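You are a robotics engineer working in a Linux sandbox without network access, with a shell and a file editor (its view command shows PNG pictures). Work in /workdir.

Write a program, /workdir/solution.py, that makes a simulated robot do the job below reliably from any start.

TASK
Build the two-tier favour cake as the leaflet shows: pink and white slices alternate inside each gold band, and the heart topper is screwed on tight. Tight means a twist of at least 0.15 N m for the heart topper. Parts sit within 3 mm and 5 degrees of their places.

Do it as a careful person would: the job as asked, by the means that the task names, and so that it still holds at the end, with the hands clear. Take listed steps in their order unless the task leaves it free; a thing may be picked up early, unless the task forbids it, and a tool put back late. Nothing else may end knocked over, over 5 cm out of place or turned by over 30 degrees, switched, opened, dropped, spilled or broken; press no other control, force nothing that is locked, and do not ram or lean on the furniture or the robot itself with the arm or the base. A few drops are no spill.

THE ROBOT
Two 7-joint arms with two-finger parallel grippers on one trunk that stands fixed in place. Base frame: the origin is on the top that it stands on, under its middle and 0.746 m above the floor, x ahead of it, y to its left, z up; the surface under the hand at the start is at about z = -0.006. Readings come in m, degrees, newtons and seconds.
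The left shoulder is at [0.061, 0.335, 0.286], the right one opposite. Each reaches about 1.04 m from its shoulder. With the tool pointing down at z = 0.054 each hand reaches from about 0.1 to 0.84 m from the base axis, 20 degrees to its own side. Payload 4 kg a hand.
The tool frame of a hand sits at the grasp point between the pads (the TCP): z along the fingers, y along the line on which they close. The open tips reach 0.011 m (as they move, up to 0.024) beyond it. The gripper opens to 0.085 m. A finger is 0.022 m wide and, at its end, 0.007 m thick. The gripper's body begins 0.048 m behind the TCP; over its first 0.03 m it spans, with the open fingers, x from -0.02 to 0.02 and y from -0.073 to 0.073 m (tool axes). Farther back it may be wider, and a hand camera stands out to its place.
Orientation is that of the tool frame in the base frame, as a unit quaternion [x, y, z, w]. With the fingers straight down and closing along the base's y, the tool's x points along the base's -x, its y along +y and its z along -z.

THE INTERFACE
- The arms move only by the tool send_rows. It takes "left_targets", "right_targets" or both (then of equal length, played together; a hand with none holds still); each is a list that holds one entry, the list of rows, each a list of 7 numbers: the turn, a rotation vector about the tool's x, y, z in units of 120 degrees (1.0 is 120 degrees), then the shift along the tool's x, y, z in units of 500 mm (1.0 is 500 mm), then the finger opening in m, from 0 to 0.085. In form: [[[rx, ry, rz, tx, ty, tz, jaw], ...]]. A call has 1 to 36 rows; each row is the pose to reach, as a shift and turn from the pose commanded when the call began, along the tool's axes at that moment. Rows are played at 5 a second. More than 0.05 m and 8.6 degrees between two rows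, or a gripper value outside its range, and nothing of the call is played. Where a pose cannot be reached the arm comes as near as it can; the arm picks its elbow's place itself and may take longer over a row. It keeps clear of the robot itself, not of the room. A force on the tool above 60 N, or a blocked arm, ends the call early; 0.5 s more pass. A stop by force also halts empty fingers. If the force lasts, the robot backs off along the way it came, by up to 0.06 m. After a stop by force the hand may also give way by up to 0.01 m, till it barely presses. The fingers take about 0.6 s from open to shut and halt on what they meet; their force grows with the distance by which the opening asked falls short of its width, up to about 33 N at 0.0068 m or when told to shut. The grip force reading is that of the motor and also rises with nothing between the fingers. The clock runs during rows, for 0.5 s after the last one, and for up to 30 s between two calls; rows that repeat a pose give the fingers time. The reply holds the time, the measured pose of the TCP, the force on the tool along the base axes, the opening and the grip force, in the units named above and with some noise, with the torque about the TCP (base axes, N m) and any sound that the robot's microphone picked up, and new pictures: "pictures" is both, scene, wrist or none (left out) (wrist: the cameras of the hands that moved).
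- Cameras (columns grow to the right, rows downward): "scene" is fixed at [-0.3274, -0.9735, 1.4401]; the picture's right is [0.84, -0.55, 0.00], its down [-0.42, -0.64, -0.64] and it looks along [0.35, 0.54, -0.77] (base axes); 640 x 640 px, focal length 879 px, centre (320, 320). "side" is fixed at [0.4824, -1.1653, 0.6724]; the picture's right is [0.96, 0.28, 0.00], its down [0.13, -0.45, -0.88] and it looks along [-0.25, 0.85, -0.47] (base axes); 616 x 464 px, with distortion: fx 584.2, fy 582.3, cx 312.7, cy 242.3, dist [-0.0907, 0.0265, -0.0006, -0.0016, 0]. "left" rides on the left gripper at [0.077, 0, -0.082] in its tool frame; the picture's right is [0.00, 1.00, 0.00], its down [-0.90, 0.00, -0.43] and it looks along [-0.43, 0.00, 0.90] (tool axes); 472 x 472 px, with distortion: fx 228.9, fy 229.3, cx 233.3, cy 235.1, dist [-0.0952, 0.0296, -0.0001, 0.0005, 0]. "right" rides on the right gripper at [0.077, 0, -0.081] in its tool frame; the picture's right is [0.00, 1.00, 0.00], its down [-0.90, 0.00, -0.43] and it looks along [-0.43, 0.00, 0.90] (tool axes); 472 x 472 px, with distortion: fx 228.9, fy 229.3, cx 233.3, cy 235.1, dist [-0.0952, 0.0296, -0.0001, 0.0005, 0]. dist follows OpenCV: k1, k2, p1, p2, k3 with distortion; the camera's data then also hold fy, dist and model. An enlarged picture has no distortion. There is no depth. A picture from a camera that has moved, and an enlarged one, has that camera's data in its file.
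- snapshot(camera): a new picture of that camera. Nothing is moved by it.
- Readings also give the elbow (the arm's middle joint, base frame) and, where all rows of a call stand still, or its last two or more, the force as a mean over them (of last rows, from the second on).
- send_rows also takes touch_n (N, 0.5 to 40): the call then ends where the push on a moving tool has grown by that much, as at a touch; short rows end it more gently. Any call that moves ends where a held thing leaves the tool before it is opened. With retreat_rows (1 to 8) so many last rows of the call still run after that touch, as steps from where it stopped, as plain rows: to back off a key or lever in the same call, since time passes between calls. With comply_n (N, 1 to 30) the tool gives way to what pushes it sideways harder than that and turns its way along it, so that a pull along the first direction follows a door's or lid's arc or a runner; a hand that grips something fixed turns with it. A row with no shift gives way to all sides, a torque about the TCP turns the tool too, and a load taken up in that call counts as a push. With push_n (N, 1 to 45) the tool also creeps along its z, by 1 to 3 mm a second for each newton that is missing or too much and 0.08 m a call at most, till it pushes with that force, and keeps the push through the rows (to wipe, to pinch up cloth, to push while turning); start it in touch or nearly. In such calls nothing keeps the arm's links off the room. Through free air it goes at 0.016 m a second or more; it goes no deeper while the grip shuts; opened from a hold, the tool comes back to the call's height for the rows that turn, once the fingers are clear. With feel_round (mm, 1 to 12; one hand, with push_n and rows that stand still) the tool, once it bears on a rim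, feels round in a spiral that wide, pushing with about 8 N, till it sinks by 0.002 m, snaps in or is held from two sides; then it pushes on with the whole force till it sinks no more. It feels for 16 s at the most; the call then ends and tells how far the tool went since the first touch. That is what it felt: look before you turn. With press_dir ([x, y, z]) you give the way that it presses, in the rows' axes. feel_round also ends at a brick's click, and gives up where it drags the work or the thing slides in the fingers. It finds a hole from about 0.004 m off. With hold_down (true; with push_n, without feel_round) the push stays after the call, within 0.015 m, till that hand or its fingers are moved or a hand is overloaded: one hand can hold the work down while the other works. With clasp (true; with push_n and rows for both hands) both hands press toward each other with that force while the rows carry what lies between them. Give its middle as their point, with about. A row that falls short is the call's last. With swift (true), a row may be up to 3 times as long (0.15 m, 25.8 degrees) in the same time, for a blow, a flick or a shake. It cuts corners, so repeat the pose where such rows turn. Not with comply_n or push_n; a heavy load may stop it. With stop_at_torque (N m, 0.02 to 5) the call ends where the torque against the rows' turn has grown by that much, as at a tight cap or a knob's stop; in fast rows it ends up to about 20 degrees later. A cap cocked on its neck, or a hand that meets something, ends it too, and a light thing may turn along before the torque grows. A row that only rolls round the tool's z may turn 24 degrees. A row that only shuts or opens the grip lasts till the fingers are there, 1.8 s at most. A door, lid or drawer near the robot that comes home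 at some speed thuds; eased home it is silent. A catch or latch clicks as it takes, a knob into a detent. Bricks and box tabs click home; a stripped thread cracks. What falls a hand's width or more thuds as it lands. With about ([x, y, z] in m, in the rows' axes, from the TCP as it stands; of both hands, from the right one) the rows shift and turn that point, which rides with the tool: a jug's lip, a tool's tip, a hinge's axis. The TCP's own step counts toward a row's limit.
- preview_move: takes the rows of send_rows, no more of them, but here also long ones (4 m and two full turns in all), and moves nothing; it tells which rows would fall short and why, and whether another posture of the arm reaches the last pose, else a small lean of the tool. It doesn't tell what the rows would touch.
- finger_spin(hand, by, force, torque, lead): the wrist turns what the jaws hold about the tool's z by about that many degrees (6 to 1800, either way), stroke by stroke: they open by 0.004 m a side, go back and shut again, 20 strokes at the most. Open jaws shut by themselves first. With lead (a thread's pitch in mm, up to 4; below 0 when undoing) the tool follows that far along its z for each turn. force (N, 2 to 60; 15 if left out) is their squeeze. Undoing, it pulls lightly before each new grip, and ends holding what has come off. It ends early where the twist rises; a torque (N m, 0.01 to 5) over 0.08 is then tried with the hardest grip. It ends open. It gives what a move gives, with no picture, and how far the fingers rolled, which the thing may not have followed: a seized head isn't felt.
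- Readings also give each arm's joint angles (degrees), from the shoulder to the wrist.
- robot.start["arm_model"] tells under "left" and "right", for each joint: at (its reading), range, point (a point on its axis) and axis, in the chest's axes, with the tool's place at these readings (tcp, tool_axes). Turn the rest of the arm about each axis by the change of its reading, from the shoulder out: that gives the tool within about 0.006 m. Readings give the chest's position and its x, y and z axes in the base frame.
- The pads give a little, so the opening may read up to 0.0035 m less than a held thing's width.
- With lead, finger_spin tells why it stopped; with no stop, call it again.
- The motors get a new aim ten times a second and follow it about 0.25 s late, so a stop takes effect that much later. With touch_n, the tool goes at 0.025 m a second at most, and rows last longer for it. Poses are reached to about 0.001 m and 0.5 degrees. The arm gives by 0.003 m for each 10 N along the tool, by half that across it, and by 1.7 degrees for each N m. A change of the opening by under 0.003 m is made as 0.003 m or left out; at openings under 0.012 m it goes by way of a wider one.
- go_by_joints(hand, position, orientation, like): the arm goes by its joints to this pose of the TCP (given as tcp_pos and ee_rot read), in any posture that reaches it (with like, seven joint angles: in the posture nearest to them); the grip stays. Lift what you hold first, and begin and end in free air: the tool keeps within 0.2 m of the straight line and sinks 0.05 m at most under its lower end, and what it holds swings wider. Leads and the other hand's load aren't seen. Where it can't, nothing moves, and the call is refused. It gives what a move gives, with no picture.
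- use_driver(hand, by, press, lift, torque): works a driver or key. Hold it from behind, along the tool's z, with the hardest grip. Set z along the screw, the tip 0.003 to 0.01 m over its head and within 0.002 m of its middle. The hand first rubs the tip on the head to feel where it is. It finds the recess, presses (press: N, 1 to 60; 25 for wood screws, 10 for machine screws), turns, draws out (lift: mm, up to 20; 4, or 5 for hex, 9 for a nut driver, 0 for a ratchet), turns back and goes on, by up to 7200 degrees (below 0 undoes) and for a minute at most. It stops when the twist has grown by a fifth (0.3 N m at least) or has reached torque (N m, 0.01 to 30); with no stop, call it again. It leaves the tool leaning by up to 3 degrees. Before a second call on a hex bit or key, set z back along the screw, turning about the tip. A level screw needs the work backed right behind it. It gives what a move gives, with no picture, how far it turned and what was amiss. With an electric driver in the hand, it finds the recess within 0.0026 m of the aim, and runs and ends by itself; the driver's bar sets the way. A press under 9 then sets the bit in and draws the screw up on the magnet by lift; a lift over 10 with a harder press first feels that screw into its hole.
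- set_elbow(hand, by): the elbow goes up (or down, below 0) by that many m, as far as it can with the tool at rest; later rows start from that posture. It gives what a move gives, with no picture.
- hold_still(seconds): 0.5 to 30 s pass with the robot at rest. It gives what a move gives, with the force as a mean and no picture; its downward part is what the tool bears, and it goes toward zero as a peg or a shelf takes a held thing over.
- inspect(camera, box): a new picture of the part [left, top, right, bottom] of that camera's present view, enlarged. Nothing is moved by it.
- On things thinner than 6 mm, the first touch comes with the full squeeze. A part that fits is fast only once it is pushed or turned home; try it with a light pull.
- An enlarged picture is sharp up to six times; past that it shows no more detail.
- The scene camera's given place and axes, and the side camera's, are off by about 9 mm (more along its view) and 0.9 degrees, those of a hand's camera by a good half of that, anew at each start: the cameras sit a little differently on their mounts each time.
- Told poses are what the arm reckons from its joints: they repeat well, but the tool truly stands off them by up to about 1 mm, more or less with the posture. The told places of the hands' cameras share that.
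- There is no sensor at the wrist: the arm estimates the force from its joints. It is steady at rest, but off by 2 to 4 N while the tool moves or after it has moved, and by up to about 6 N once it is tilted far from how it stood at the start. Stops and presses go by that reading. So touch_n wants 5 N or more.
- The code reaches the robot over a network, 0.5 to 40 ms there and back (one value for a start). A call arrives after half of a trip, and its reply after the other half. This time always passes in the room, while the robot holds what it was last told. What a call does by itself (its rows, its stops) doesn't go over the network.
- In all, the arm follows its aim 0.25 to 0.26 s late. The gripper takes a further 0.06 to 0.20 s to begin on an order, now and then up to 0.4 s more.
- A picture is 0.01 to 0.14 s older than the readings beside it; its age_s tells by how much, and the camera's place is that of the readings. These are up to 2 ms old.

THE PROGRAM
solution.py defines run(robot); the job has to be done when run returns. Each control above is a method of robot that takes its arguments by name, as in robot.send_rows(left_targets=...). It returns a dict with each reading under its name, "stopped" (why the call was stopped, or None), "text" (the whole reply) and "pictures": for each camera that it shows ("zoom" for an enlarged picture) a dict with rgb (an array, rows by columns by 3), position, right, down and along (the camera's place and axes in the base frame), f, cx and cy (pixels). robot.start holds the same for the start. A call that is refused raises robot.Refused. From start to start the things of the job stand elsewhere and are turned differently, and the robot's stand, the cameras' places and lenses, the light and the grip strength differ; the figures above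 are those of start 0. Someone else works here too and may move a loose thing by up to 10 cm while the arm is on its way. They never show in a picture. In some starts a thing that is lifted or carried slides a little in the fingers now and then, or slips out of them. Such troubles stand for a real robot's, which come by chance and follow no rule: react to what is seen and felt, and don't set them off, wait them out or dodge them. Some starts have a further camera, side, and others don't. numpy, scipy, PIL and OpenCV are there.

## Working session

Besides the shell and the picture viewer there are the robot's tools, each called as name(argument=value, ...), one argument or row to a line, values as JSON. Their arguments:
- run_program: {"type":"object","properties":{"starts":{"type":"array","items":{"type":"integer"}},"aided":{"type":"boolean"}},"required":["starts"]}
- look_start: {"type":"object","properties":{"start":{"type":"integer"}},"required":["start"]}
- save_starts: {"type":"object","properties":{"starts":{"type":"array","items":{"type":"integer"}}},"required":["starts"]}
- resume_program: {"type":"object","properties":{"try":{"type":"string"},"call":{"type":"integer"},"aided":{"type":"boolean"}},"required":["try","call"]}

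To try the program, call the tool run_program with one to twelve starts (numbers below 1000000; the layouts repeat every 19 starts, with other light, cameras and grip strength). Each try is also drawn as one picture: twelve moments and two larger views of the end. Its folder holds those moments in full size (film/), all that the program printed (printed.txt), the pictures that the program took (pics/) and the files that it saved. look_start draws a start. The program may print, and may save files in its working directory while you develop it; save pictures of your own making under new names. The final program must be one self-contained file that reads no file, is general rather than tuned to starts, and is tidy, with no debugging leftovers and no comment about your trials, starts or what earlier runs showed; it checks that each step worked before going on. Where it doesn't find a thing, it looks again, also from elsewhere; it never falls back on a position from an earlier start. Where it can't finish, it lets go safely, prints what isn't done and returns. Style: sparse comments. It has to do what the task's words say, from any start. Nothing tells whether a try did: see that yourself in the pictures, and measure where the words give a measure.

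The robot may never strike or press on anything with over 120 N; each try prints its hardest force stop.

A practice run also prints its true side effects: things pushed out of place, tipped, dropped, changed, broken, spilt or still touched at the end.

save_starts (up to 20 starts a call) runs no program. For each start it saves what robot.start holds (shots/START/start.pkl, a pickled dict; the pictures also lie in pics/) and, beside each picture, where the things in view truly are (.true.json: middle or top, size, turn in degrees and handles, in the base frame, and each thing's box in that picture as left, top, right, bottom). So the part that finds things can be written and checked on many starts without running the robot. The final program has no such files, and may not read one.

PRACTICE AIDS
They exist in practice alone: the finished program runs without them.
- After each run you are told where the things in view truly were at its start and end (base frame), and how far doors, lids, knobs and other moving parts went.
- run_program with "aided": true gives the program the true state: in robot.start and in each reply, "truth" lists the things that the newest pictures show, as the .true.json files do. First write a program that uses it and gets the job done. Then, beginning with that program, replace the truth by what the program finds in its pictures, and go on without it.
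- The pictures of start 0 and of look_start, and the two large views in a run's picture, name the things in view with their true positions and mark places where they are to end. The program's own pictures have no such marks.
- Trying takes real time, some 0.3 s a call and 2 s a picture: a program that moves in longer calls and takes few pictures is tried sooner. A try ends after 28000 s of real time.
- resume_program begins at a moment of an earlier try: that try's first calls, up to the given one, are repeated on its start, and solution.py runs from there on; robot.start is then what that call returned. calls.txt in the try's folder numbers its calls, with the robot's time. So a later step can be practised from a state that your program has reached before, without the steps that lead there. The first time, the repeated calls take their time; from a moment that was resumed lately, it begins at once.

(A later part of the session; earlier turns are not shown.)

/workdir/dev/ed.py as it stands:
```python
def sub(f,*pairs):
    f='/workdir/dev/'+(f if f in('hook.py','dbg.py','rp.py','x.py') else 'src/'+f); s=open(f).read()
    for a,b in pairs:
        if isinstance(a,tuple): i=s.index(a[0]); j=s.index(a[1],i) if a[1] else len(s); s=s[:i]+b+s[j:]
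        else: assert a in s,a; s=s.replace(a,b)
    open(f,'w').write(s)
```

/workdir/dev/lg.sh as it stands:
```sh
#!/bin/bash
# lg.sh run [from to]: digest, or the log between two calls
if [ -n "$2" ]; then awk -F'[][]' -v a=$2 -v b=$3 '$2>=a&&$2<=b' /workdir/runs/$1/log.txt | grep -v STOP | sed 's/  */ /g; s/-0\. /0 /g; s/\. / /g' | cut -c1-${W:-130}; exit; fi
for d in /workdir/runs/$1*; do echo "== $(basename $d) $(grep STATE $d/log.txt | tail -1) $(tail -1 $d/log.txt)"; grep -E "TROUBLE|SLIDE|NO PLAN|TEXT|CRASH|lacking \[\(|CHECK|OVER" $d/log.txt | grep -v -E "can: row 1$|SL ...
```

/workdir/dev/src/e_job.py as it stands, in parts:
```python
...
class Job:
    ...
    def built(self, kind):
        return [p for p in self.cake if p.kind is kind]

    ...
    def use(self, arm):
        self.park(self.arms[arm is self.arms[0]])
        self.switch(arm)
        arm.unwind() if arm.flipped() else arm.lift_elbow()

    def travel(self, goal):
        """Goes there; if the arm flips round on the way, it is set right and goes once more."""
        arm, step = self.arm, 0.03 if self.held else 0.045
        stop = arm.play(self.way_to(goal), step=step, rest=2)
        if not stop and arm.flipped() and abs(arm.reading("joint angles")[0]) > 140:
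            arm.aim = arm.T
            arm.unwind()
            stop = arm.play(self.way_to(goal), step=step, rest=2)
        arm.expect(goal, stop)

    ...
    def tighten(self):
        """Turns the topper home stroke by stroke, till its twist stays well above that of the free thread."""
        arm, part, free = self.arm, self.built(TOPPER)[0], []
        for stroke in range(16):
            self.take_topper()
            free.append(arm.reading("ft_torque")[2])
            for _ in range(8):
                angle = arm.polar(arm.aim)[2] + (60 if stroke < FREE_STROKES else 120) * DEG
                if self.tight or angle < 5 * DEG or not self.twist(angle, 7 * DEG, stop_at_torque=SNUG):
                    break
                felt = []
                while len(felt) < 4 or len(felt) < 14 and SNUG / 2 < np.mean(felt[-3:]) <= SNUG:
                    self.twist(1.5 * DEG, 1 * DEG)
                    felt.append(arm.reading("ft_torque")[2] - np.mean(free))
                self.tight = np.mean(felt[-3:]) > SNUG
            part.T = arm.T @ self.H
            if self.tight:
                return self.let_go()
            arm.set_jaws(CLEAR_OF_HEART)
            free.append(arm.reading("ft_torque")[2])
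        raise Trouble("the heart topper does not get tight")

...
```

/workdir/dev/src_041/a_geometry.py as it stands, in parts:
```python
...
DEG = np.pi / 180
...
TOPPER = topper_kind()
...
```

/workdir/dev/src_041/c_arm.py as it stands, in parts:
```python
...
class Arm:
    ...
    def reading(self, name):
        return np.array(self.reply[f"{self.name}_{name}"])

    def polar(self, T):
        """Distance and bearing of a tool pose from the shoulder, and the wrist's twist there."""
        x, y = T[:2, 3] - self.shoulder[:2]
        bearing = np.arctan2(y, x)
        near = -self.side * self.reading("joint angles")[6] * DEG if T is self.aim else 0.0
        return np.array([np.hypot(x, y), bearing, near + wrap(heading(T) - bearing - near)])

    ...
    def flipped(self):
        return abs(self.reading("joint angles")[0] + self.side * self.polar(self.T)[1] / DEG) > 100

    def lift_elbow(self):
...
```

```bash
cd /workdir/dev; python - <<'E'
exec(open('ed.py').read())
sub('c_arm.py',("""        return abs(self.reading("joint angles")[0] + self.side * self.polar(self.T)[1] / DEG) > 100
""","""        \"\"\"Whether the shoulder or the wrist has swung over into its mirror posture.\"\"\"
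        shoulder, wrist = self.reading("joint angles")[[0, 4]]
        return max(abs(shoulder + self.side * self.polar(self.T)[1] / DEG), abs(wrist)) > 100
"""))
sub('e_job.py',("""arm.flipped() and abs(arm.reading("joint angles")[0]) > 140:""","""arm.flipped() and any(abs(arm.reading("joint angles")[[0, 4]]) > (140, 100)):"""),
("""self.built(TOPPER)[0], []
        for stroke""","""self.built(TOPPER)[0], []
        self.use(arm)
        for stroke"""))
E
python build.py dbg.py hook.py
```

```text
1916 lines
```

run_program(
  starts=[49,50,51,52,53,54,55,56,57,58,59,60],
)

```text
start 49: the program ran to its end; ended at 980 s after 561 calls; force stops 0; side effects: none; picture: runs/043_start49/film.png
truly, at the start (base frame, m): cake board middle [0.249, -0.087, 0.073], turned -81.0 degrees; long white pillar middle [0.373, -0.437, 0.03], turned -54.0 degrees; large gold band middle [0.408, -0.283, 0.007], turned -85.0 degrees; silver tier plate middle [0.415, 0.032, 0.008], turned -86.0 degrees; short pink pillar middle [0.295, -0.435, 0.015], turned -49.0 degrees; small gold band middle [0.398, -0.289, 0.006], turned -81.0 degrees; large pink cake slice middle [0.132, 0.062, 0.026], turned -81.0 degrees; large white cake slice middle [0.169, 0.254, 0.026], turned -70.0 degrees; large pink cake slice middle [0.188, 0.163, 0.026], turned -81.0 degrees; large white cake slice middle [0.251, 0.068, 0.026], turned -101.0 degrees; large pink cake slice middle [0.269, 0.256, 0.026], turned -76.0 degrees; large white cake slice middle [0.283, 0.169, 0.026], turned -86.0 degrees; large pink cake slice middle [0.393, 0.171, 0.026], turned -96.0 degrees; large white cake slice middle [0.367, 0.285, 0.026], turned -65.0 degrees; small pink cake slice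 middle [0.103, -0.236, 0.021], turned -105.0 degrees; small white cake slice middle [0.18, -0.273, 0.021], turned -78.0 degrees
truly, at the end (base frame, m): cake board middle [0.248, -0.086, 0.073], turned -80.0 degrees; long white pillar middle [0.249, -0.085, 0.047], turned -53.0 degrees; large gold band middle [0.249, -0.085, 0.02], turned -99.0 degrees; silver tier plate middle [0.249, -0.085, 0.091], turned -113.0 degrees; short pink pillar middle [0.249, -0.085, 0.12], turned -19.0 degrees; small gold band middle [0.25, -0.085, 0.093], turned -120.0 degrees; large pink cake slice middle [0.25, -0.131, 0.043], turned -179.0 degrees; large white cake slice middle [0.282, -0.052, 0.043], turned -44.0 degrees; large pink cake slice middle [0.249, -0.039, 0.043], turned 2.0 degrees; large white cake slice middle [0.215, -0.053, 0.043], turned 46.0 degrees; large pink cake slice middle [0.296, -0.084, 0.043], turned -89.0 degrees; large white cake slice middle [0.216, -0.119, 0.043], turned 136.0 degrees; large pink cake slice middle [0.202, -0.087, 0.043], turned 91.0 degrees; large white cake slice middle [0.283, -0.117, 0.043], turned -134.0 degrees; small pink cake slice middle [0.282, -0.084, 0.111], turned -89.0 degrees; small white cake slice middle [0.266, -0.056, 0.111], turned -29.0 degrees

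start 50: the program ran to its end; ended at 957 s after 544 calls; force stops 0; side effects: none; picture: runs/043_start50/film.png
truly, at the start (base frame, m): cake board middle [0.278, -0.06, 0.067], turned -83.0 degrees; long white pillar middle [0.423, -0.381, 0.023], turned -113.0 degrees; large gold band middle [0.437, -0.256, 0.0], turned -83.0 degrees; silver tier plate middle [0.43, 0.071, 0.002], turned -83.0 degrees; short pink pillar middle [0.25, -0.42, 0.008], turned -76.0 degrees; small gold band middle [0.446, -0.233, -0.001], turned -81.0 degrees; large pink cake slice middle [0.115, 0.023, 0.019], turned -90.0 degrees; large white cake slice middle [0.089, 0.143, 0.019], turned -96.0 degrees; large pink cake slice middle [0.186, 0.154, 0.019], turned -99.0 degrees; large white cake slice middle [0.308, 0.09, 0.019], turned -90.0 degrees; large pink cake slice middle [0.188, 0.306, 0.019], turned -81.0 degrees; large white cake slice middle [0.279, 0.212, 0.019], turned -77.0 degrees; large pink cake slice middle [0.379, 0.193, 0.019], turned -87.0 degrees; large white cake slice middle [0.374, 0.314, 0.019], turned -87.0 degrees; small pink cake slice middle [0.144, -0.238, 0.014], turned -102.0 degrees; small white cake slice middle [0.231, -0.225, 0.014], turned -82.0 degrees
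truly, at the end (base frame, m): cake board middle [0.278, -0.06, 0.067], turned -82.0 degrees; long white pillar middle [0.278, -0.06, 0.04], turned -121.0 degrees; large gold band middle [0.277, -0.061, 0.014], turned -127.0 degrees; silver tier plate middle [0.278, -0.06, 0.085], turned 87.0 degrees; short pink pillar middle [0.278, -0.06, 0.114], turned -76.0 degrees; small gold band middle [0.278, -0.061, 0.086], turned -151.0 degrees; large pink cake slice middle [0.278, -0.014, 0.036], turned 1.0 degrees; large white cake slice middle [0.311, -0.027, 0.036], turned -44.0 degrees; large pink cake slice middle [0.231, -0.061, 0.036], turned 90.0 degrees; large white cake slice middle [0.244, -0.027, 0.036], turned 46.0 degrees; large pink cake slice middle [0.325, -0.06, 0.036], turned -90.0 degrees; large white cake slice middle [0.245, -0.094, 0.036], turned 135.0 degrees; large pink cake slice middle [0.278, -0.107, 0.036], turned -179.0 degrees; large white cake slice middle [0.311, -0.093, 0.036], turned -134.0 degrees; small pink cake slice middle [0.312, -0.061, 0.104], turned -90.0 degrees; small white cake slice middle [0.294, -0.09, 0.104], turned -150.0 degrees

start 51: the program ran to its end; ended at 996 s after 590 calls; force stops 0; side effects: none; picture: runs/043_start51/film.png
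truly, at the start (base frame, m): cake board middle [0.242, 0.008, 0.07], turned -86.0 degrees; long white pillar middle [0.439, -0.346, 0.026], turned -83.0 degrees; large gold band middle [0.431, -0.178, 0.003], turned -82.0 degrees; silver tier plate middle [0.421, 0.091, 0.005], turned -84.0 degrees; short pink pillar middle [0.371, -0.374, 0.011], turned -73.0 degrees; small gold band middle [0.425, -0.18, 0.002], turned -70.0 degrees; large pink cake slice middle [0.194, 0.16, 0.022], turned -81.0 degrees; large white cake slice middle [0.084, 0.198, 0.022], turned -102.0 degrees; large pink cake slice middle [0.187, 0.245, 0.022], turned -91.0 degrees; large white cake slice middle [0.284, 0.161, 0.022], turned -82.0 degrees; large pink cake slice middle [0.194, 0.335, 0.022], turned -86.0 degrees; large white cake slice middle [0.282, 0.264, 0.022], turned -88.0 degrees; large pink cake slice middle [0.433, 0.265, 0.022], turned -82.0 degrees; large white cake slice middle [0.344, 0.394, 0.022], turned -54.0 degrees; small pink cake slice middle [0.147, -0.174, 0.017], turned -101.0 degrees; small white cake slice middle [0.213, -0.149, 0.017], turned -76.0 degrees
truly, at the end (base frame, m): cake board middle [0.242, 0.01, 0.07], turned -84.0 degrees; long white pillar middle [0.242, 0.01, 0.043], turned -157.0 degrees; large gold band middle [0.243, 0.01, 0.017], turned -21.0 degrees; silver tier plate middle [0.243, 0.01, 0.088], turned -127.0 degrees; short pink pillar middle [0.243, 0.01, 0.117], turned 48.0 degrees; small gold band middle [0.242, 0.01, 0.089], turned -32.0 degrees; large pink cake slice middle [0.196, 0.007, 0.039], turned 92.0 degrees; large white cake slice middle [0.275, 0.044, 0.039], turned -43.0 degrees; large pink cake slice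 middle [0.242, 0.057, 0.039], turned 2.0 degrees; large white cake slice middle [0.209, 0.041, 0.039], turned 47.0 degrees; large pink cake slice middle [0.29, 0.012, 0.039], turned -88.0 degrees; large white cake slice middle [0.211, -0.025, 0.039], turned 137.0 degrees; large pink cake slice middle [0.245, -0.037, 0.039], turned -178.0 degrees; large white cake slice middle [0.277, -0.022, 0.039], turned -133.0 degrees; small pink cake slice middle [0.227, -0.02, 0.107], turned 151.0 degrees; small white cake slice middle [0.26, -0.018, 0.107], turned -148.0 degrees

start 52: the program ran to its end; ended at 959 s after 558 calls; force stops 0; side effects: none; picture: runs/043_start52/film.png
truly, at the start (base frame, m): cake board middle [0.289, -0.071, 0.072], turned -83.0 degrees; long white pillar middle [0.3, -0.451, 0.028], turned -52.0 degrees; large gold band middle [0.449, -0.267, 0.005], turned -83.0 degrees; silver tier plate middle [0.461, -0.021, 0.007], turned -78.0 degrees; short pink pillar middle [0.451, -0.445, 0.013], turned -84.0 degrees; small gold band middle [0.429, -0.257, 0.004], turned -100.0 degrees; large pink cake slice middle [0.172, 0.074, 0.025], turned -85.0 degrees; large white cake slice middle [0.118, 0.24, 0.025], turned -72.0 degrees; large pink cake slice middle [0.177, 0.161, 0.025], turned -77.0 degrees; large white cake slice middle [0.331, 0.09, 0.025], turned -61.0 degrees; large pink cake slice middle [0.268, 0.298, 0.025], turned -81.0 degrees; large white cake slice middle [0.272, 0.205, 0.025], turned -97.0 degrees; large pink cake slice middle [0.451, 0.105, 0.025], turned -99.0 degrees; large white cake slice middle [0.39, 0.223, 0.025], turned -108.0 degrees; small pink cake slice middle [0.207, -0.307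, 0.02], turned -94.0 degrees; small white cake slice middle [0.148, -0.143, 0.02], turned -64.0 degrees
truly, at the end (base frame, m): cake board middle [0.289, -0.07, 0.072], turned -83.0 degrees; long white pillar middle [0.288, -0.07, 0.045], turned -52.0 degrees; large gold band middle [0.288, -0.07, 0.019], turned -23.0 degrees; silver tier plate middle [0.289, -0.069, 0.09], turned 70.0 degrees; short pink pillar middle [0.288, -0.07, 0.119], turned -87.0 degrees; small gold band middle [0.289, -0.069, 0.091], turned -157.0 degrees; large pink cake slice middle [0.289, -0.115, 0.042], turned 180.0 degrees; large white cake slice middle [0.323, -0.038, 0.042], turned -45.0 degrees; large pink cake slice middle [0.289, -0.023, 0.042], turned -1.0 degrees; large white cake slice middle [0.255, -0.037, 0.042], turned 45.0 degrees; large pink cake slice middle [0.242, -0.069, 0.042], turned 90.0 degrees; large white cake slice middle [0.255, -0.103, 0.042], turned 135.0 degrees; large pink cake slice middle [0.336, -0.07, 0.042], turned -91.0 degrees; large white cake slice middle [0.321, -0.103, 0.042], turned -135.0 degrees; small pink cake slice middle [0.273, -0.097, 0.109], turned 149.0 degrees; small white cake slice middle [0.306, -0.041, 0.109], turned -31.0 degrees

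start 53: the program ran to its end; ended at 1035 s after 594 calls; force stops 0; side effects: none; picture: runs/043_start53/film.png
truly, at the start (base frame, m): cake board middle [0.294, -0.051, 0.068], turned -80.0 degrees; long white pillar middle [0.476, -0.396, 0.024], turned -50.0 degrees; large gold band middle [0.471, -0.226, 0.001], turned -78.0 degrees; silver tier plate middle [0.438, 0.099, 0.003], turned -78.0 degrees; short pink pillar middle [0.42, -0.399, 0.009], turned -61.0 degrees; small gold band middle [0.453, -0.222, 0.0], turned -68.0 degrees; large pink cake slice middle [0.175, 0.087, 0.02], turned -66.0 degrees; large white cake slice middle [0.088, 0.214, 0.02], turned -97.0 degrees; large pink cake slice middle [0.195, 0.182, 0.02], turned -82.0 degrees; large white cake slice middle [0.291, 0.097, 0.02], turned -72.0 degrees; large pink cake slice middle [0.228, 0.283, 0.02], turned -98.0 degrees; large white cake slice middle [0.286, 0.199, 0.02], turned -78.0 degrees; large pink cake slice middle [0.383, 0.23, 0.02], turned -87.0 degrees; large white cake slice middle [0.37, 0.352, 0.02], turned -63.0 degrees; small pink cake slice middle [0.189, -0.266, 0.015], turned -94.0 degrees; small white cake slice middle [0.109, -0.091, 0.015], turned -39.0 degrees
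truly, at the end (base frame, m): cake board middle [0.295, -0.05, 0.068], turned -79.0 degrees; long white pillar middle [0.295, -0.049, 0.041], turned -138.0 degrees; large gold band middle [0.295, -0.05, 0.015], turned -30.0 degrees; silver tier plate middle [0.295, -0.05, 0.086], turned 70.0 degrees; short pink pillar middle [0.295, -0.05, 0.115], turned -63.0 degrees; small gold band middle [0.294, -0.051, 0.087], turned -57.0 degrees; large pink cake slice middle [0.294, -0.004, 0.037], turned 2.0 degrees; large white cake slice middle [0.327, -0.016, 0.037], turned -44.0 degrees; large pink cake slice middle [0.342, -0.049, 0.037], turned -88.0 degrees; large white cake slice middle [0.261, -0.018, 0.037], turned 47.0 degrees; large pink cake slice middle [0.247, -0.051, 0.037], turned 92.0 degrees; large white cake slice middle [0.263, -0.084, 0.037], turned 137.0 degrees; large pink cake slice middle [0.296, -0.097, 0.037], turned -178.0 degrees; large white cake slice middle [0.329, -0.082, 0.037], turned -134.0 degrees; small pink cake slice middle [0.328, -0.05, 0.105], turned -89.0 degrees; small white cake slice middle [0.311, -0.078, 0.105], turned -149.0 degrees

start 54: the program ran to its end; ended at 938 s after 532 calls; force stops 0; side effects: none; picture: runs/043_start54/film.png
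truly, at the start (base frame, m): cake board middle [0.248, 0.08, 0.068], turned -106.0 degrees; long white pillar middle [0.343, -0.323, 0.025], turned -109.0 degrees; large gold band middle [0.336, -0.155, 0.002], turned -104.0 degrees; silver tier plate middle [0.449, 0.152, 0.003], turned -104.0 degrees; short pink pillar middle [0.119, -0.258, 0.01], turned -76.0 degrees; small gold band middle [0.333, -0.167, 0.001], turned -117.0 degrees; large pink cake slice middle [0.228, 0.257, 0.021], turned -100.0 degrees; large white cake slice middle [0.18, 0.444, 0.021], turned -111.0 degrees; large pink cake slice middle [0.193, 0.351, 0.021], turned -97.0 degrees; large white cake slice middle [0.311, 0.237, 0.021], turned -105.0 degrees; large pink cake slice middle [0.365, 0.43, 0.021], turned -73.0 degrees; large white cake slice middle [0.32, 0.337, 0.021], turned -118.0 degrees; large pink cake slice middle [0.418, 0.286, 0.021], turned -116.0 degrees; large white cake slice middle [0.492, 0.361, 0.021], turned -98.0 degrees; small pink cake slice middle [0.079, -0.039, 0.016], turned -119.0 degrees; small white cake slice middle [0.085, 0.051, 0.016], turned -102.0 degrees
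truly, at the end (base frame, m): cake board middle [0.248, 0.08, 0.068], turned -102.0 degrees; long white pillar middle [0.248, 0.08, 0.041], turned -121.0 degrees; large gold band middle [0.249, 0.08, 0.015], turned 53.0 degrees; silver tier plate middle [0.248, 0.08, 0.086], turned 49.0 degrees; short pink pillar middle [0.247, 0.08, 0.115], turned -152.0 degrees; small gold band middle [0.248, 0.079, 0.087], turned 43.0 degrees; large pink cake slice middle [0.295, 0.082, 0.038], turned -86.0 degrees; large white cake slice middle [0.284, 0.049, 0.038], turned -131.0 degrees; large pink cake slice middle [0.252, 0.032, 0.038], turned -176.0 degrees; large white cake slice middle [0.279, 0.114, 0.038], turned -41.0 degrees; large pink cake slice middle [0.202, 0.076, 0.038], turned 93.0 degrees; large white cake slice middle [0.213, 0.11, 0.038], turned 49.0 degrees; large pink cake slice middle [0.246, 0.126, 0.038], turned 4.0 degrees; large white cake slice middle [0.218, 0.045, 0.038], turned 139.0 degrees; small pink cake slice middle [0.233, 0.05, 0.106], turned 154.0 degrees; small white cake slice middle [0.262, 0.108, 0.106], turned -26.0 degrees

start 55: the program ran to its end; ended at 1037 s after 593 calls; force stops 0; side effects: none; picture: runs/043_start55/film.png
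truly, at the start (base frame, m): cake board middle [0.215, 0.136, 0.076], turned -97.0 degrees; long white pillar middle [0.206, -0.283, 0.032], turned -115.0 degrees; large gold band middle [0.346, -0.104, 0.009], turned -96.0 degrees; silver tier plate middle [0.403, 0.186, 0.011], turned -93.0 degrees; short pink pillar middle [0.149, -0.161, 0.017], turned -114.0 degrees; small gold band middle [0.354, -0.104, 0.008], turned -98.0 degrees; large pink cake slice middle [0.171, 0.288, 0.029], turned -96.0 degrees; large white cake slice middle [0.185, 0.502, 0.029], turned -62.0 degrees; large pink cake slice middle [0.177, 0.389, 0.029], turned -99.0 degrees; large white cake slice middle [0.273, 0.274, 0.029], turned -101.0 degrees; large pink cake slice middle [0.28, 0.46, 0.029], turned -104.0 degrees; large white cake slice middle [0.298, 0.371, 0.029], turned -82.0 degrees; large pink cake slice middle [0.445, 0.307, 0.029], turned -114.0 degrees; large white cake slice middle [0.438, 0.456, 0.029], turned -101.0 degrees; small pink cake slice middle [0.155, -0.084, 0.024], turned -106.0 degrees; small white cake slice middle [0.101, -0.019, 0.024], turned -89.0 degrees
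truly, at the end (base frame, m): cake board middle [0.215, 0.138, 0.076], turned -97.0 degrees; long white pillar middle [0.215, 0.137, 0.049], turned -162.0 degrees; large gold band middle [0.214, 0.138, 0.023], turned 85.0 degrees; silver tier plate middle [0.215, 0.137, 0.094], turned 161.0 degrees; short pink pillar middle [0.215, 0.137, 0.123], turned 125.0 degrees; small gold band middle [0.216, 0.137, 0.095], turned -76.0 degrees; large pink cake slice middle [0.262, 0.137, 0.046], turned -90.0 degrees; large white cake slice middle [0.248, 0.106, 0.046], turned -135.0 degrees; large pink cake slice middle [0.168, 0.137, 0.046], turned 90.0 degrees; large white cake slice middle [0.248, 0.171, 0.046], turned -45.0 degrees; large pink cake slice middle [0.215, 0.091, 0.046], turned -180.0 degrees; large white cake slice middle [0.182, 0.104, 0.046], turned 135.0 degrees; large pink cake slice middle [0.211, 0.184, 0.046], turned -2.0 degrees; large white cake slice middle [0.179, 0.171, 0.046], turned 44.0 degrees; small pink cake slice middle [0.248, 0.137, 0.114], turned -92.0 degrees; small white cake slice middle [0.183, 0.137, 0.114], turned 90.0 degrees

start 56: the program ran to its end; ended at 933 s after 539 calls; force stops 0; side effects: none; picture: runs/043_start56/film.png
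truly, at the start (base frame, m): cake board middle [0.255, 0.099, 0.067], turned -92.0 degrees; long white pillar middle [0.386, -0.295, 0.023], turned -112.0 degrees; large gold band middle [0.379, -0.121, 0.0], turned -92.0 degrees; silver tier plate middle [0.427, 0.164, 0.002], turned -92.0 degrees; short pink pillar middle [0.28, -0.315, 0.008], turned -92.0 degrees; small gold band middle [0.362, -0.122, -0.001], turned -90.0 degrees; large pink cake slice middle [0.102, 0.133, 0.019], turned -101.0 degrees; large white cake slice middle [0.213, 0.433, 0.019], turned -116.0 degrees; large pink cake slice middle [0.19, 0.284, 0.019], turned -75.0 degrees; large white cake slice middle [0.302, 0.239, 0.019], turned -100.0 degrees; large pink cake slice middle [0.31, 0.464, 0.019], turned -99.0 degrees; large white cake slice middle [0.3, 0.337, 0.019], turned -102.0 degrees; large pink cake slice middle [0.405, 0.304, 0.019], turned -67.0 degrees; large white cake slice middle [0.431, 0.401, 0.019], turned -88.0 degrees; small pink cake slice middle [0.112, -0.105, 0.014], turned -63.0 degrees; small white cake slice middle [0.115, -0.029, 0.014], turned -107.0 degrees
truly, at the end (base frame, m): cake board middle [0.254, 0.099, 0.067], turned -90.0 degrees; long white pillar middle [0.254, 0.1, 0.04], turned -112.0 degrees; large gold band middle [0.254, 0.1, 0.014], turned 75.0 degrees; silver tier plate middle [0.254, 0.1, 0.085], turned 45.0 degrees; short pink pillar middle [0.254, 0.1, 0.114], turned -132.0 degrees; small gold band middle [0.254, 0.1, 0.086], turned 65.0 degrees; large pink cake slice middle [0.301, 0.101, 0.036], turned -88.0 degrees; large white cake slice middle [0.223, 0.065, 0.036], turned 137.0 degrees; large pink cake slice middle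 [0.207, 0.097, 0.036], turned 92.0 degrees; large white cake slice middle [0.289, 0.068, 0.036], turned -133.0 degrees; large pink cake slice middle [0.256, 0.053, 0.036], turned -178.0 degrees; large white cake slice middle [0.286, 0.134, 0.036], turned -43.0 degrees; large pink cake slice middle [0.252, 0.146, 0.036], turned 2.0 degrees; large white cake slice middle [0.221, 0.131, 0.036], turned 47.0 degrees; small pink cake slice middle [0.286, 0.101, 0.104], turned -88.0 degrees; small white cake slice middle [0.222, 0.099, 0.104], turned 91.0 degrees

start 57: the program ran to its end; ended at 920 s after 538 calls; force stops 0; side effects: none; picture: runs/043_start57/film.png
truly, at the start (base frame, m): cake board middle [0.271, -0.012, 0.07], turned -93.0 degrees; long white pillar middle [0.398, -0.397, 0.027], turned -64.0 degrees; large gold band middle [0.394, -0.233, 0.004], turned -93.0 degrees; silver tier plate middle [0.444, 0.09, 0.005], turned -93.0 degrees; short pink pillar middle [0.15, -0.344, 0.012], turned -72.0 degrees; small gold band middle [0.374, -0.227, 0.003], turned -83.0 degrees; large pink cake slice middle [0.229, 0.135, 0.023], turned -99.0 degrees; large white cake slice middle [0.096, 0.223, 0.023], turned -97.0 degrees; large pink cake slice middle [0.213, 0.246, 0.023], turned -58.0 degrees; large white cake slice middle [0.321, 0.133, 0.023], turned -96.0 degrees; large pink cake slice middle [0.245, 0.369, 0.023], turned -114.0 degrees; large white cake slice middle [0.327, 0.267, 0.023], turned -90.0 degrees; large pink cake slice middle [0.446, 0.227, 0.023], turned -95.0 degrees; large white cake slice middle [0.433, 0.345, 0.023], turned -74.0 degrees; small pink cake slice middle [0.078, -0.138, 0.018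], turned -102.0 degrees; small white cake slice middle [0.189, -0.156, 0.018], turned -77.0 degrees
truly, at the end (base frame, m): cake board middle [0.271, -0.01, 0.07], turned -89.0 degrees; long white pillar middle [0.271, -0.01, 0.044], turned -62.0 degrees; large gold band middle [0.273, -0.011, 0.017], turned -14.0 degrees; silver tier plate middle [0.272, -0.01, 0.088], turned 61.0 degrees; short pink pillar middle [0.272, -0.01, 0.117], turned -67.0 degrees; small gold band middle [0.272, -0.01, 0.09], turned -27.0 degrees; large pink cake slice middle [0.275, -0.057, 0.04], turned -177.0 degrees; large white cake slice middle [0.304, 0.025, 0.04], turned -41.0 degrees; large pink cake slice middle [0.27, 0.036, 0.04], turned 4.0 degrees; large white cake slice middle [0.237, 0.02, 0.04], turned 48.0 degrees; large pink cake slice middle [0.225, -0.013, 0.04], turned 93.0 degrees; large white cake slice middle [0.241, -0.046, 0.04], turned 139.0 degrees; large pink cake slice middle [0.319, -0.008, 0.04], turned -86.0 degrees; large white cake slice middle [0.307, -0.041, 0.04], turned -132.0 degrees; small pink cake slice middle [0.257, -0.04, 0.108], turned 153.0 degrees; small white cake slice middle [0.288, 0.02, 0.108], turned -26.0 degrees

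start 58: the program ran to its end; ended at 981 s after 547 calls; force stops 0; side effects: none; picture: runs/043_start58/film.png
truly, at the start (base frame, m): cake board middle [0.291, -0.052, 0.071], turned -80.0 degrees; long white pillar middle [0.528, -0.391, 0.027], turned -106.0 degrees; large gold band middle [0.457, -0.244, 0.004], turned -79.0 degrees; silver tier plate middle [0.436, 0.099, 0.006], turned -79.0 degrees; short pink pillar middle [0.287, -0.434, 0.012], turned -54.0 degrees; small gold band middle [0.472, -0.265, 0.003], turned -78.0 degrees; large pink cake slice middle [0.13, 0.077, 0.023], turned -57.0 degrees; large white cake slice middle [0.166, 0.287, 0.023], turned -76.0 degrees; large pink cake slice middle [0.15, 0.187, 0.023], turned -83.0 degrees; large white cake slice middle [0.308, 0.112, 0.023], turned -84.0 degrees; large pink cake slice middle [0.265, 0.306, 0.023], turned -81.0 degrees; large white cake slice middle [0.285, 0.217, 0.023], turned -89.0 degrees; large pink cake slice middle [0.387, 0.21, 0.023], turned -78.0 degrees; large white cake slice middle [0.366, 0.309, 0.023], turned -67.0 degrees; small pink cake slice middle [0.121, -0.18, 0.018], turned -106.0 degrees; small white cake slice middle [0.261, -0.221, 0.018], turned -85.0 degrees
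truly, at the end (base frame, m): cake board middle [0.291, -0.051, 0.071], turned -80.0 degrees; long white pillar middle [0.291, -0.052, 0.044], turned 14.0 degrees; large gold band middle [0.292, -0.052, 0.018], turned -79.0 degrees; silver tier plate middle [0.291, -0.052, 0.089], turned 67.0 degrees; short pink pillar middle [0.291, -0.052, 0.118], turned -56.0 degrees; small gold band middle [0.292, -0.053, 0.09], turned -179.0 degrees; large pink cake slice middle [0.338, -0.052, 0.04], turned -91.0 degrees; large white cake slice middle [0.325, -0.018, 0.04], turned -46.0 degrees; large pink cake slice middle [0.292, -0.005, 0.04], turned -1.0 degrees; large white cake slice middle [0.259, -0.017, 0.04], turned 45.0 degrees; large pink cake slice middle [0.244, -0.051, 0.04], turned 90.0 degrees; large white cake slice middle [0.258, -0.084, 0.04], turned 135.0 degrees; large pink cake slice middle [0.291, -0.099, 0.04], turned 180.0 degrees; large white cake slice middle [0.324, -0.085, 0.04], turned -135.0 degrees; small pink cake slice middle [0.275, -0.081, 0.108], turned 148.0 degrees; small white cake slice middle [0.309, -0.024, 0.108], turned -31.0 degrees

start 59: the program ran to its end; ended at 934 s after 544 calls; force stops 0; side effects: none; picture: runs/043_start59/film.png
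truly, at the start (base frame, m): cake board middle [0.255, 0.029, 0.074], turned -84.0 degrees; long white pillar middle [0.464, -0.319, 0.03], turned -108.0 degrees; large gold band middle [0.416, -0.174, 0.007], turned -91.0 degrees; silver tier plate middle [0.451, 0.151, 0.009], turned -83.0 degrees; short pink pillar middle [0.383, -0.297, 0.015], turned -64.0 degrees; small gold band middle [0.402, -0.192, 0.006], turned -87.0 degrees; large pink cake slice middle [0.169, 0.178, 0.026], turned -103.0 degrees; large white cake slice middle [0.196, 0.398, 0.026], turned -78.0 degrees; large pink cake slice middle [0.205, 0.287, 0.026], turned -87.0 degrees; large white cake slice middle [0.304, 0.181, 0.026], turned -93.0 degrees; large pink cake slice middle [0.3, 0.405, 0.026], turned -100.0 degrees; large white cake slice middle [0.293, 0.267, 0.026], turned -83.0 degrees; large pink cake slice middle [0.424, 0.279, 0.026], turned -81.0 degrees; large white cake slice middle [0.407, 0.38, 0.026], turned -64.0 degrees; small pink cake slice middle [0.131, -0.172, 0.021], turned -59.0 degrees; small white cake slice middle [0.102, -0.017, 0.021], turned -81.0 degrees
truly, at the end (base frame, m): cake board middle [0.254, 0.03, 0.074], turned -84.0 degrees; long white pillar middle [0.255, 0.03, 0.047], turned -48.0 degrees; large gold band middle [0.255, 0.03, 0.021], turned 0.0 degrees; silver tier plate middle [0.255, 0.03, 0.091], turned 66.0 degrees; short pink pillar middle [0.255, 0.03, 0.121], turned -110.0 degrees; small gold band middle [0.255, 0.03, 0.093], turned -8.0 degrees; large pink cake slice middle [0.208, 0.028, 0.043], turned 90.0 degrees; large white cake slice middle [0.222, -0.004, 0.043], turned 135.0 degrees; large pink cake slice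 middle [0.301, 0.029, 0.043], turned -90.0 degrees; large white cake slice middle [0.222, 0.062, 0.043], turned 45.0 degrees; large pink cake slice middle [0.254, 0.075, 0.043], turned 0.0 degrees; large white cake slice middle [0.287, 0.062, 0.043], turned -45.0 degrees; large pink cake slice middle [0.256, -0.016, 0.043], turned -180.0 degrees; large white cake slice middle [0.288, -0.003, 0.043], turned -135.0 degrees; small pink cake slice middle [0.288, 0.03, 0.111], turned -90.0 degrees; small white cake slice middle [0.222, 0.031, 0.111], turned 89.0 degrees

start 60: the program ran to its end; ended at 959 s after 554 calls; force stops 0; side effects: none; picture: runs/043_start60/film.png
truly, at the start (base frame, m): cake board middle [0.279, 0.075, 0.068], turned -100.0 degrees; long white pillar middle [0.335, -0.258, 0.024], turned -107.0 degrees; large gold band middle [0.389, -0.15, 0.001], turned -98.0 degrees; silver tier plate middle [0.468, 0.167, 0.002], turned -98.0 degrees; short pink pillar middle [0.137, -0.254, 0.009], turned -127.0 degrees; small gold band middle [0.382, -0.165, 0.0], turned -106.0 degrees; large pink cake slice middle [0.127, 0.204, 0.02], turned -101.0 degrees; large white cake slice middle [0.269, 0.423, 0.02], turned -68.0 degrees; large pink cake slice middle [0.202, 0.32, 0.02], turned -132.0 degrees; large white cake slice middle [0.319, 0.219, 0.02], turned -86.0 degrees; large pink cake slice middle [0.377, 0.417, 0.02], turned -92.0 degrees; large white cake slice middle [0.335, 0.314, 0.02], turned -74.0 degrees; large pink cake slice middle [0.45, 0.296, 0.02], turned -84.0 degrees; large white cake slice middle [0.495, 0.376, 0.02], turned -94.0 degrees; small pink cake slice middle [0.077, -0.102, 0.015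], turned -102.0 degrees; small white cake slice middle [0.092, 0.028, 0.015], turned -104.0 degrees
truly, at the end (base frame, m): cake board middle [0.279, 0.076, 0.068], turned -97.0 degrees; large gold band middle [0.279, 0.076, 0.014], turned 40.0 degrees; silver tier plate middle [0.28, 0.076, 0.085], turned 54.0 degrees; short pink pillar middle [0.28, 0.076, 0.115], turned 160.0 degrees; small gold band middle [0.28, 0.076, 0.087], turned 130.0 degrees; large pink cake slice middle [0.326, 0.079, 0.037], turned -86.0 degrees; large white cake slice middle [0.248, 0.041, 0.037], turned 138.0 degrees; large pink cake slice middle [0.281, 0.029, 0.037], turned -177.0 degrees; large white cake slice middle [0.313, 0.045, 0.037], turned -132.0 degrees; large pink cake slice middle [0.276, 0.123, 0.037], turned 3.0 degrees; large white cake slice middle [0.245, 0.107, 0.037], turned 48.0 degrees; large pink cake slice middle [0.233, 0.074, 0.037], turned 93.0 degrees; large white cake slice middle [0.31, 0.111, 0.037], turned -42.0 degrees; small pink cake slice middle [0.265, 0.047, 0.105], turned 153.0 degrees; small white cake slice middle [0.246, 0.075, 0.105], turned 92.0 degrees; small pink cake slice middle [0.262, 0.104, 0.105], turned 33.0 degrees
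```

```bash
cd /workdir/dev; cp -r src src_043; H=14 ./lg.sh 043; cat ../runs/043_*/printed.txt
```

```text
== 043_start49 [505] STATE 505 0 21 [561] real 1251 cpu 82
[384] TROUBLE the board is not where it was
[410] TROUBLE the board is not where it was
[555] CHECK tight
[560] OVER turned 0.9
[560] OVER 0.9/-0.1/0.0 m0.69 | 0.4/-2.3/1.2 m0.78 | 0.3/-0.4/-0.6 m0.95 | 1.1/-0.4/-0.0 m0.93 | 1.3/-0.3/-0.8 m0.85 | 1.5/-0.3/-0.2 m0.96 | 0.5/-0.1/-0.1 m0.78 | 1.2/-0.
== 043_start50 [475] STATE 475 0 21 [544] real 1340 cpu 83
[538] CHECK tight
[543] OVER turned 0.5
[543] OVER 0.4/-0.1/0.0 m0.58 | 0.7/-0.1/0.7 m0.82 | 1.1/0.0/-0.7 m0.91 | 1.5/-0.1/-0.4 m0.95 | 1.7/0.0/-1.8 m0.62 | 0.8/-0.1/-0.3 m0.93 | 0.5/0.0/-0.4 m0.81 | 0.4/-0.1/-
== 043_start51 [491] STATE 491 0 21 [590] real 1400 cpu 83
[563] CHECK tight
[568] OVER turned 2.0
[568] OVER 0.4/-0.1/0.0 m0.79 | 0.3/-0.5/0.6 m0.90 | 2.3/-0.1/-0.1 m0.60 | 1.0/-0.1/-0.5 m0.92 | 0.8/-0.0/0.3 m0.94 | 0.4/-0.1/-0.0 m0.91 | 0.3/-0.1/-0.2 m0.82 | 1.1/-0.0
[583] CHECK reseated white small slice
[589] OVER turned 2.0
[589] OVER 0.3/-0.1/0.0 m0.80 | 0.5/-0.7/0.9 m0.88 | 1.0/-0.2/-0.1 m0.92 | 1.1/-0.2/-0.6 m0.90 | 0.8/-0.1/0.2 m0.95 | 0.3/-0.2/-0.0 m0.94 | 0.3/-0.2/-0.2 m0.79 | 1.1/-0.1
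== 043_start52 [501] STATE 501 0 21 [558] real 1276 cpu 80
[108] TROUBLE the pink large slice is not where it was
[552] CHECK tight
[557] OVER turned -0.9
[557] OVER 1.1/-0.1/0.0 m0.73 | 0.3/-0.3/0.8 m0.87 | 0.1/-0.1/-0.0 m0.95 | 1.0/-0.1/0.0 m0.94 | 0.4/-0.1/-0.1 m0.95 | 2.0/-0.1/-0.3 m0.98 | 0.7/-0.1/-0.3 m0.87 | 0.7/-0.1
== 043_start53 [529] STATE 529 0 21 [594] real 1475 cpu 90
[355] TROUBLE the right hand did not get there (stopped in row 15 (right hand): touch
[363] TROUBLE the pink small slice does not go down
[371] TROUBLE the pink small slice does not go down
[374] TEXT heard: thud
[374] TROUBLE the right hand did not get there (stopped in row 29 (right hand): the held thing left the tool
[588] CHECK tight
[593] OVER turned 1.3
[593] OVER 0.2/0.0/0.0 m0.77 | 1.3/-0.9/0.5 m0.84 | 0.8/0.1/-0.5 m0.91 | 0.5/-0.0/-0.5 m0.94 | 0.4/-0.0/-0.3 m0.89 | 0.8/-0.1/-0.3 m1.00 | 0.8/-0.1/0.2 m0.86 | 0.3/-0.1/-
== 043_start54 [472] STATE 472 0 21 [532] real 1279 cpu 79
[526] CHECK tight
[531] OVER turned 3.8
[531] OVER 0.2/-0.0/0.0 m0.69 | 1.0/-0.1/0.7 m0.72 | 0.5/0.0/0.1 m0.89 | 0.3/0.1/0.1 m0.86 | 0.4/0.1/-0.1 m0.94 | 0.4/0.0/-0.4 m0.91 | 0.8/0.0/0.1 m0.95 | 0.6/0.0/0.5 m0.
== 043_start55 [517] STATE 517 0 21 [593] real 1424 cpu 91
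[190] CHECK seated white large slice [-2.4 0.8 0. ] [ 0. 0. -5.8]
[190] CHECK seated white large slice [-2.4 0.8 0. ] [ 0. 0. -5.8]
[587] CHECK tight
[592] OVER turned -0.4
[592] OVER 0.5/-0.2/0.0 m0.84 | 1.0/0.5/0.7 m0.84 | 0.6/-0.1/-0.2 m0.86 | 0.6/-0.1/-0.7 m0.89 | 0.2/-0.2/-0.1 m0.92 | 0.2/-0.1/0.5 m0.95 | 0.6/-0.2/-0.3 m1.00 | 0.7/-0.1/
== 043_start56 [485] STATE 485 0 21 [539] real 1259 cpu 78
[116] TROUBLE the pink large slice is not where it was
[533] CHECK tight
[538] OVER turned 1.7
[538] OVER 0.7/-0.0/0.0 m0.79 | 0.5/0.6/0.3 m0.87 | 0.9/0.1/-0.2 m0.93 | 1.3/0.1/-0.1 m0.94 | 0.6/0.1/-0.6 m0.94 | 1.0/-0.0/-0.5 m0.96 | 0.1/0.1/-0.4 m0.95 | 0.2/-0.0/-0.
== 043_start57 [467] STATE 467 0 21 [538] real 1301 cpu 74
[532] CHECK tight
[537] OVER turned 3.4
[537] OVER 0.1/-0.1/0.0 m0.72 | 0.3/-0.3/0.5 m0.92 | 1.1/-0.0/-0.4 m0.85 | 1.1/-0.0/-0.0 m0.83 | 2.0/-0.0/-1.2 m0.75 | 1.2/-0.0/-0.0 m0.85 | 0.7/0.1/0.1 m0.96 | 1.9/-0.0/
== 043_start58 [493] STATE 493 0 21 [547] real 1299 cpu 85
[88] TROUBLE the white large slice is not where it was
[541] CHECK tight
[546] OVER turned -0.5
[546] OVER 0.3/-0.1/0.0 m0.75 | 0.9/-1.0/0.1 m0.93 | 0.4/-0.3/-1.3 m0.95 | 1.7/-0.3/-0.7 m0.86 | 0.3/-0.3/-0.3 m0.85 | 0.8/-0.4/-0.4 m0.94 | 0.7/-0.4/-0.0 m0.94 | 0.9/-0.
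== 043_start59 [485] STATE 485 0 21 [544] real 1267 cpu 83
[538] CHECK tight
[543] OVER turned -0.2
[543] OVER 1.2/-0.1/0.0 m0.71 | 0.2/-0.9/1.0 m0.89 | 0.5/0.0/1.1 m0.56 | 0.5/-0.1/-0.5 m0.89 | 0.9/-0.1/-0.1 m0.86 | 0.6/-0.2/0.1 m0.96 | 0.3/-0.2/-0.3 m0.84 | 0.5/-0.1/-
== 043_start60 [500] STATE 500 0 21 [554] real 1287 cpu 86
[90] TROUBLE the white large slice is not where it was
[548] CHECK tight
[553] OVER turned 3.1
[553] OVER 1.2/-0.1/0.0 m0.66 | 0.2/-0.9/0.5 m0.86 | 1.1/-0.1/-0.1 m0.82 | 0.3/-0.1/-0.1 m0.94 | 0.4/-0.1/-0.4 m0.92 | 1.0/-0.0/-0.8 m0.86 | 0.1/-0.0/0.0 m0.90 | 0.4/-0.1
```

```bash
cd /workdir/dev; W=140 ./lg.sh 043_start53 340 392 | grep -v -E "jaws" | head -70; ls ../runs/043_start53/dbg | tr '\n' ' '
```

```text
[340] measure pink small slice at [330.9 -52.8 80.9] d [ 0.4 0.4 0 ] [ 0 0 0.3] m 0.95 s 0.82
[340] seated pink small slice [ 0.4 0.4 0 ] [ 0 0 0.3]
[340] STATE 340 6 15
[341] PLAN pink small slice right from [ 369 -312.3] to [277.7 -83.7 80.9] -120 facing 45 tilt 0 cost 1.7
[344] measure pink small slice at [ 368.9 -311.4 -8.4] d [-0.1 0.9 0.7] [0 0 0.5] m 0.98 s 0.99
[346] measure pink small slice at [ 368.8 -311.3 -8.5] d [-0.1 0.1 -0.1] [0 0 0.1] m 0.97 s 0.71
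[347] guarded False err [-0.1 0.5 -0.3] [-0.3 1.1 0.6]
[350] held pink small slice d [0.2 0.4 0.2] [0 -0.2 0 ] m 0.93 s 0.48 
[352] held pink small slice d [1.4 0.3 1.4] [-0.1 -0.9 0.3] m 0.85 s 0.51 SLIDE
[353] place_cake white cake board at [294.8 -52.1 -9.1] d [-0.2 0.3 -0.1] [ 0 0 0.] m 0.70 s 0.26
[353] measure_cake white tier plate at [295.3 -52.6 73.7] d [0 -0.2 0 ] [0 0 -0.] m 0.57 s 0.31
[353] measure_cake gold small band at [294.8 -53.5 78.5] d [-0.1 -0.1 0 ] [0 0 0.] m 0.96 s 0.48
[355] guarded True err [0.1 0.6 1 ] [0.9 0.1 1.4]
[355] TROUBLE the right hand did not get there (stopped in row 15 (right hand): the force on the tool changed by as much as was asked; the c
[358] held pink small slice d [0 0 0.1] [ 0 0 -0.1] m 0.89 s 0.51 
[359] place_cake white cake board at [294.9 -51.9 -9 ] d [0.2 0.2 0 ] [0 0 0.] m 0.71 s 0.27
[359] measure_cake white tier plate at [295.5 -52.7 73.9] d [-0.1 -0.3 0 ] [ 0 0 -0.] m 0.68 s 0.30
[359] measure_cake gold small band at [294.9 -53.4 78.7] d [0 -0.1 0.1] [0 0 0.] m 0.96 s 0.49
[361] guarded False err [0.8 0.2 0.6] [-0.7 -0.6 3.1]
[362] guarded True err [0.9 0.2 4.1] [ 0.3 -0.1 0.7]
[363] guarded True err [0.1 0.3 4.1] [0.1 0.6 0.2]
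[363] TROUBLE the pink small slice does not go down
[366] held pink small slice d [-0.1 0 0.1] [ 0 -0.1 0.1] m 0.87 s 0.51 
[367] place_cake white cake board at [294.9 -51.5 -9.1] d [0 0.4 -0.1] [0 0 0.] m 0.80 s 0.26
[367] measure_cake white tier plate at [295.4 -52.3 73.7] d [ 0 -0.1 0 ] [ 0 0 -0.] m 0.67 s 0.31
[367] measure_cake gold small band at [294.9 -53 78.6] d [ 0 -0.1 0 ] [0 0 0.] m 0.97 s 0.50
[369] guarded False err [0 0.1 0.6] [-0.7 0.4 3.3]
[370] guarded True err [-0.1 0 4.2] [0.5 1.4 1.1]
[371] guarded True err [-0.1 0 4.2] [1 1.5 0 ]
[371] TROUBLE the pink small slice does not go down
[374] TEXT heard: thud
[374] guarded True err [ 0.3 0.2 -0.2] [ 0 0.6 -0.4]
[374] TROUBLE the right hand did not get there (stopped in row 29 (right hand): the held thing left the tool; the commanded pose is now the 
[377] TEXT right hand out of reach, approached as far as the arm can: row 1
[377] elbow [ 46 25 -43 112 24 50 -56.] [ 71 20 -10 113 6 46 -38.]
[386] PLAN white small slice right from [ 307.3 -386.5] to [312.8 -22.2 80.9] 60 facing 23 tilt -18 cost 0.9
[389] measure white small slice at [ 307 -386.1 -8.9] d [-0.3 0.4 0.2] [0 0 0.2] m 0.96 s 0.95
[391] measure white small slice at [ 307.1 -385.8 -9.2] d [ 0.1 0.3 -0.3] [0 0 -0.] m 0.92 s 0.88
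[392] guarded False err [-0.4 0.2 0.3] [0.1 1 1.1]
001_071.jpg 002_074.jpg 003_218.jpg 004_261.jpg 005_308.jpg 006_352.jpg 007_353.jpg 008_481.jpg 009_593.jpg 
```

```bash
cd /workdir/dev; W=140 ./lg.sh 043_start49 378 392 | grep -v -E "jaws|guarded" | head -24; W=140 ./lg.sh 043_start55 172 191 | grep -v -E "jaws"; ls ../runs/043_start49/dbg | tr '\n' ' '; ls ../runs/043_start55/dbg | tr '\n' ' '
```

```text
[379] held white small slice d [-0.1 -0.3 0.1] [0 0 0.3] m 0.94 s 0.77 
[382] held white small slice d [0 0.1 0 ] [0 0 0.] m 0.93 s 0.77 
[383] place_cake white cake board at [250.2 -85.3 -1.1] d [-0.4 -0.1 0 ] [0 0 0.] m 0.35 s 0.26
[383] measure_cake white tier plate at [250 -84.7 81 ] d [0 -0.1 0 ] [ 0 0 0.] m 0.33 s 0.26
[383] measure_cake gold small band at [251.1 -84.1 85.7] d [0 0 -0.] [ 0 0 0.] m 0.43 s 0.63
[384] place_cake white cake board at [249 -85.6 -1.1] d [-1.1 -0.3 0 ] [0 0 -0.] m 0.44 s 0.26
[384] TROUBLE the board is not where it was
[387] held white small slice d [0 0 0.] [ 0 0 0.1] m 0.93 s 0.77 
[388] place_cake white cake board at [247 -85.5 -1.1] d [-2 0.1 0 ] [ 0 0 -0.] m 0.85 s 0.26
[388] measure_cake white tier plate at [247 -84.8 80.9] d [ 0.1 0 -0.1] [0 0 -0.] m 0.84 s 0.26
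[388] measure_cake gold small band at [248.3 -84.4 85.6] d [ 0.3 -0.1 -0.1] [0 0 -0.] m 0.98 s 0.63
[174] measure white large slice at [191.3 505.7 -0.6] d [-0.3 0 -0.1] [0 0 0.1] m 0.97 s 1.00
[176] measure white large slice at [191.6 505.5 -0.6] d [ 0.3 -0.2 0.1] [0 0 0.] m 0.96 s 0.98
[177] guarded False err [ 0.4 0 -0.3] [1.4 1.4 0.6]
[180] held white large slice d [ 0.2 0.2 -0.1] [0.1 0.1 0.1] m 0.88 s 0.73 
[182] held white large slice d [ 0 0 -0.1] [0.1 0 0 ] m 0.92 s 0.73 
[183] place_cake white cake board at [214.6 136.1 -0.5] d [-0.3 -0.1 0 ] [0 0 0.] m 0.92 s 0.29
[183] measure_cake white cake board at [214.7 135.9 -0.5] d [ 0.1 -0.2 0 ] [0 0 0.] m 0.87 s 0.32
[183] measure_cake gold large band at [215.3 136.2 13.5] d [-0.1 0.2 0.1] [0 0 0.] m 0.99 s 0.56
[185] guarded False err [0 0.3 0.4] [2.2 3.2 1 ]
[186] guarded True err [-0.2 0.2 1.4] [0.3 1.4 1.1]
[190] measure white large slice at [252.8 173.8 16.5] d [-0.3 -0.4 0 ] [ 0 0 -0.9] m 0.34 s 0.96
[190] CHECK seated white large slice [-2.4 0.8 0 ] [ 0 0 -5.8]
[190] STATE 190 14 7
[190] CHECK seated white large slice [-2.4 0.8 0 ] [ 0 0 -5.8]
[191] PLAN white large slice left from [250.9 173 ] to [253.1 98 16.5] -45 facing -22 tilt -10 cost 0.6
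001_097.jpg 002_200.jpg 003_266.jpg 004_314.jpg 005_325.jpg 006_383.jpg 007_383.jpg 008_383.jpg 009_384.jpg 010_409.jpg 011_409.jpg 012_409.jpg 013_410.jpg 014_497.jpg 001_142.jpg 002_190.jpg 003_328.jpg 004_375.jpg 005_402.jpg 006_423.jpg 007_463.jpg 008_507.jpg 009_592.jpg 
```

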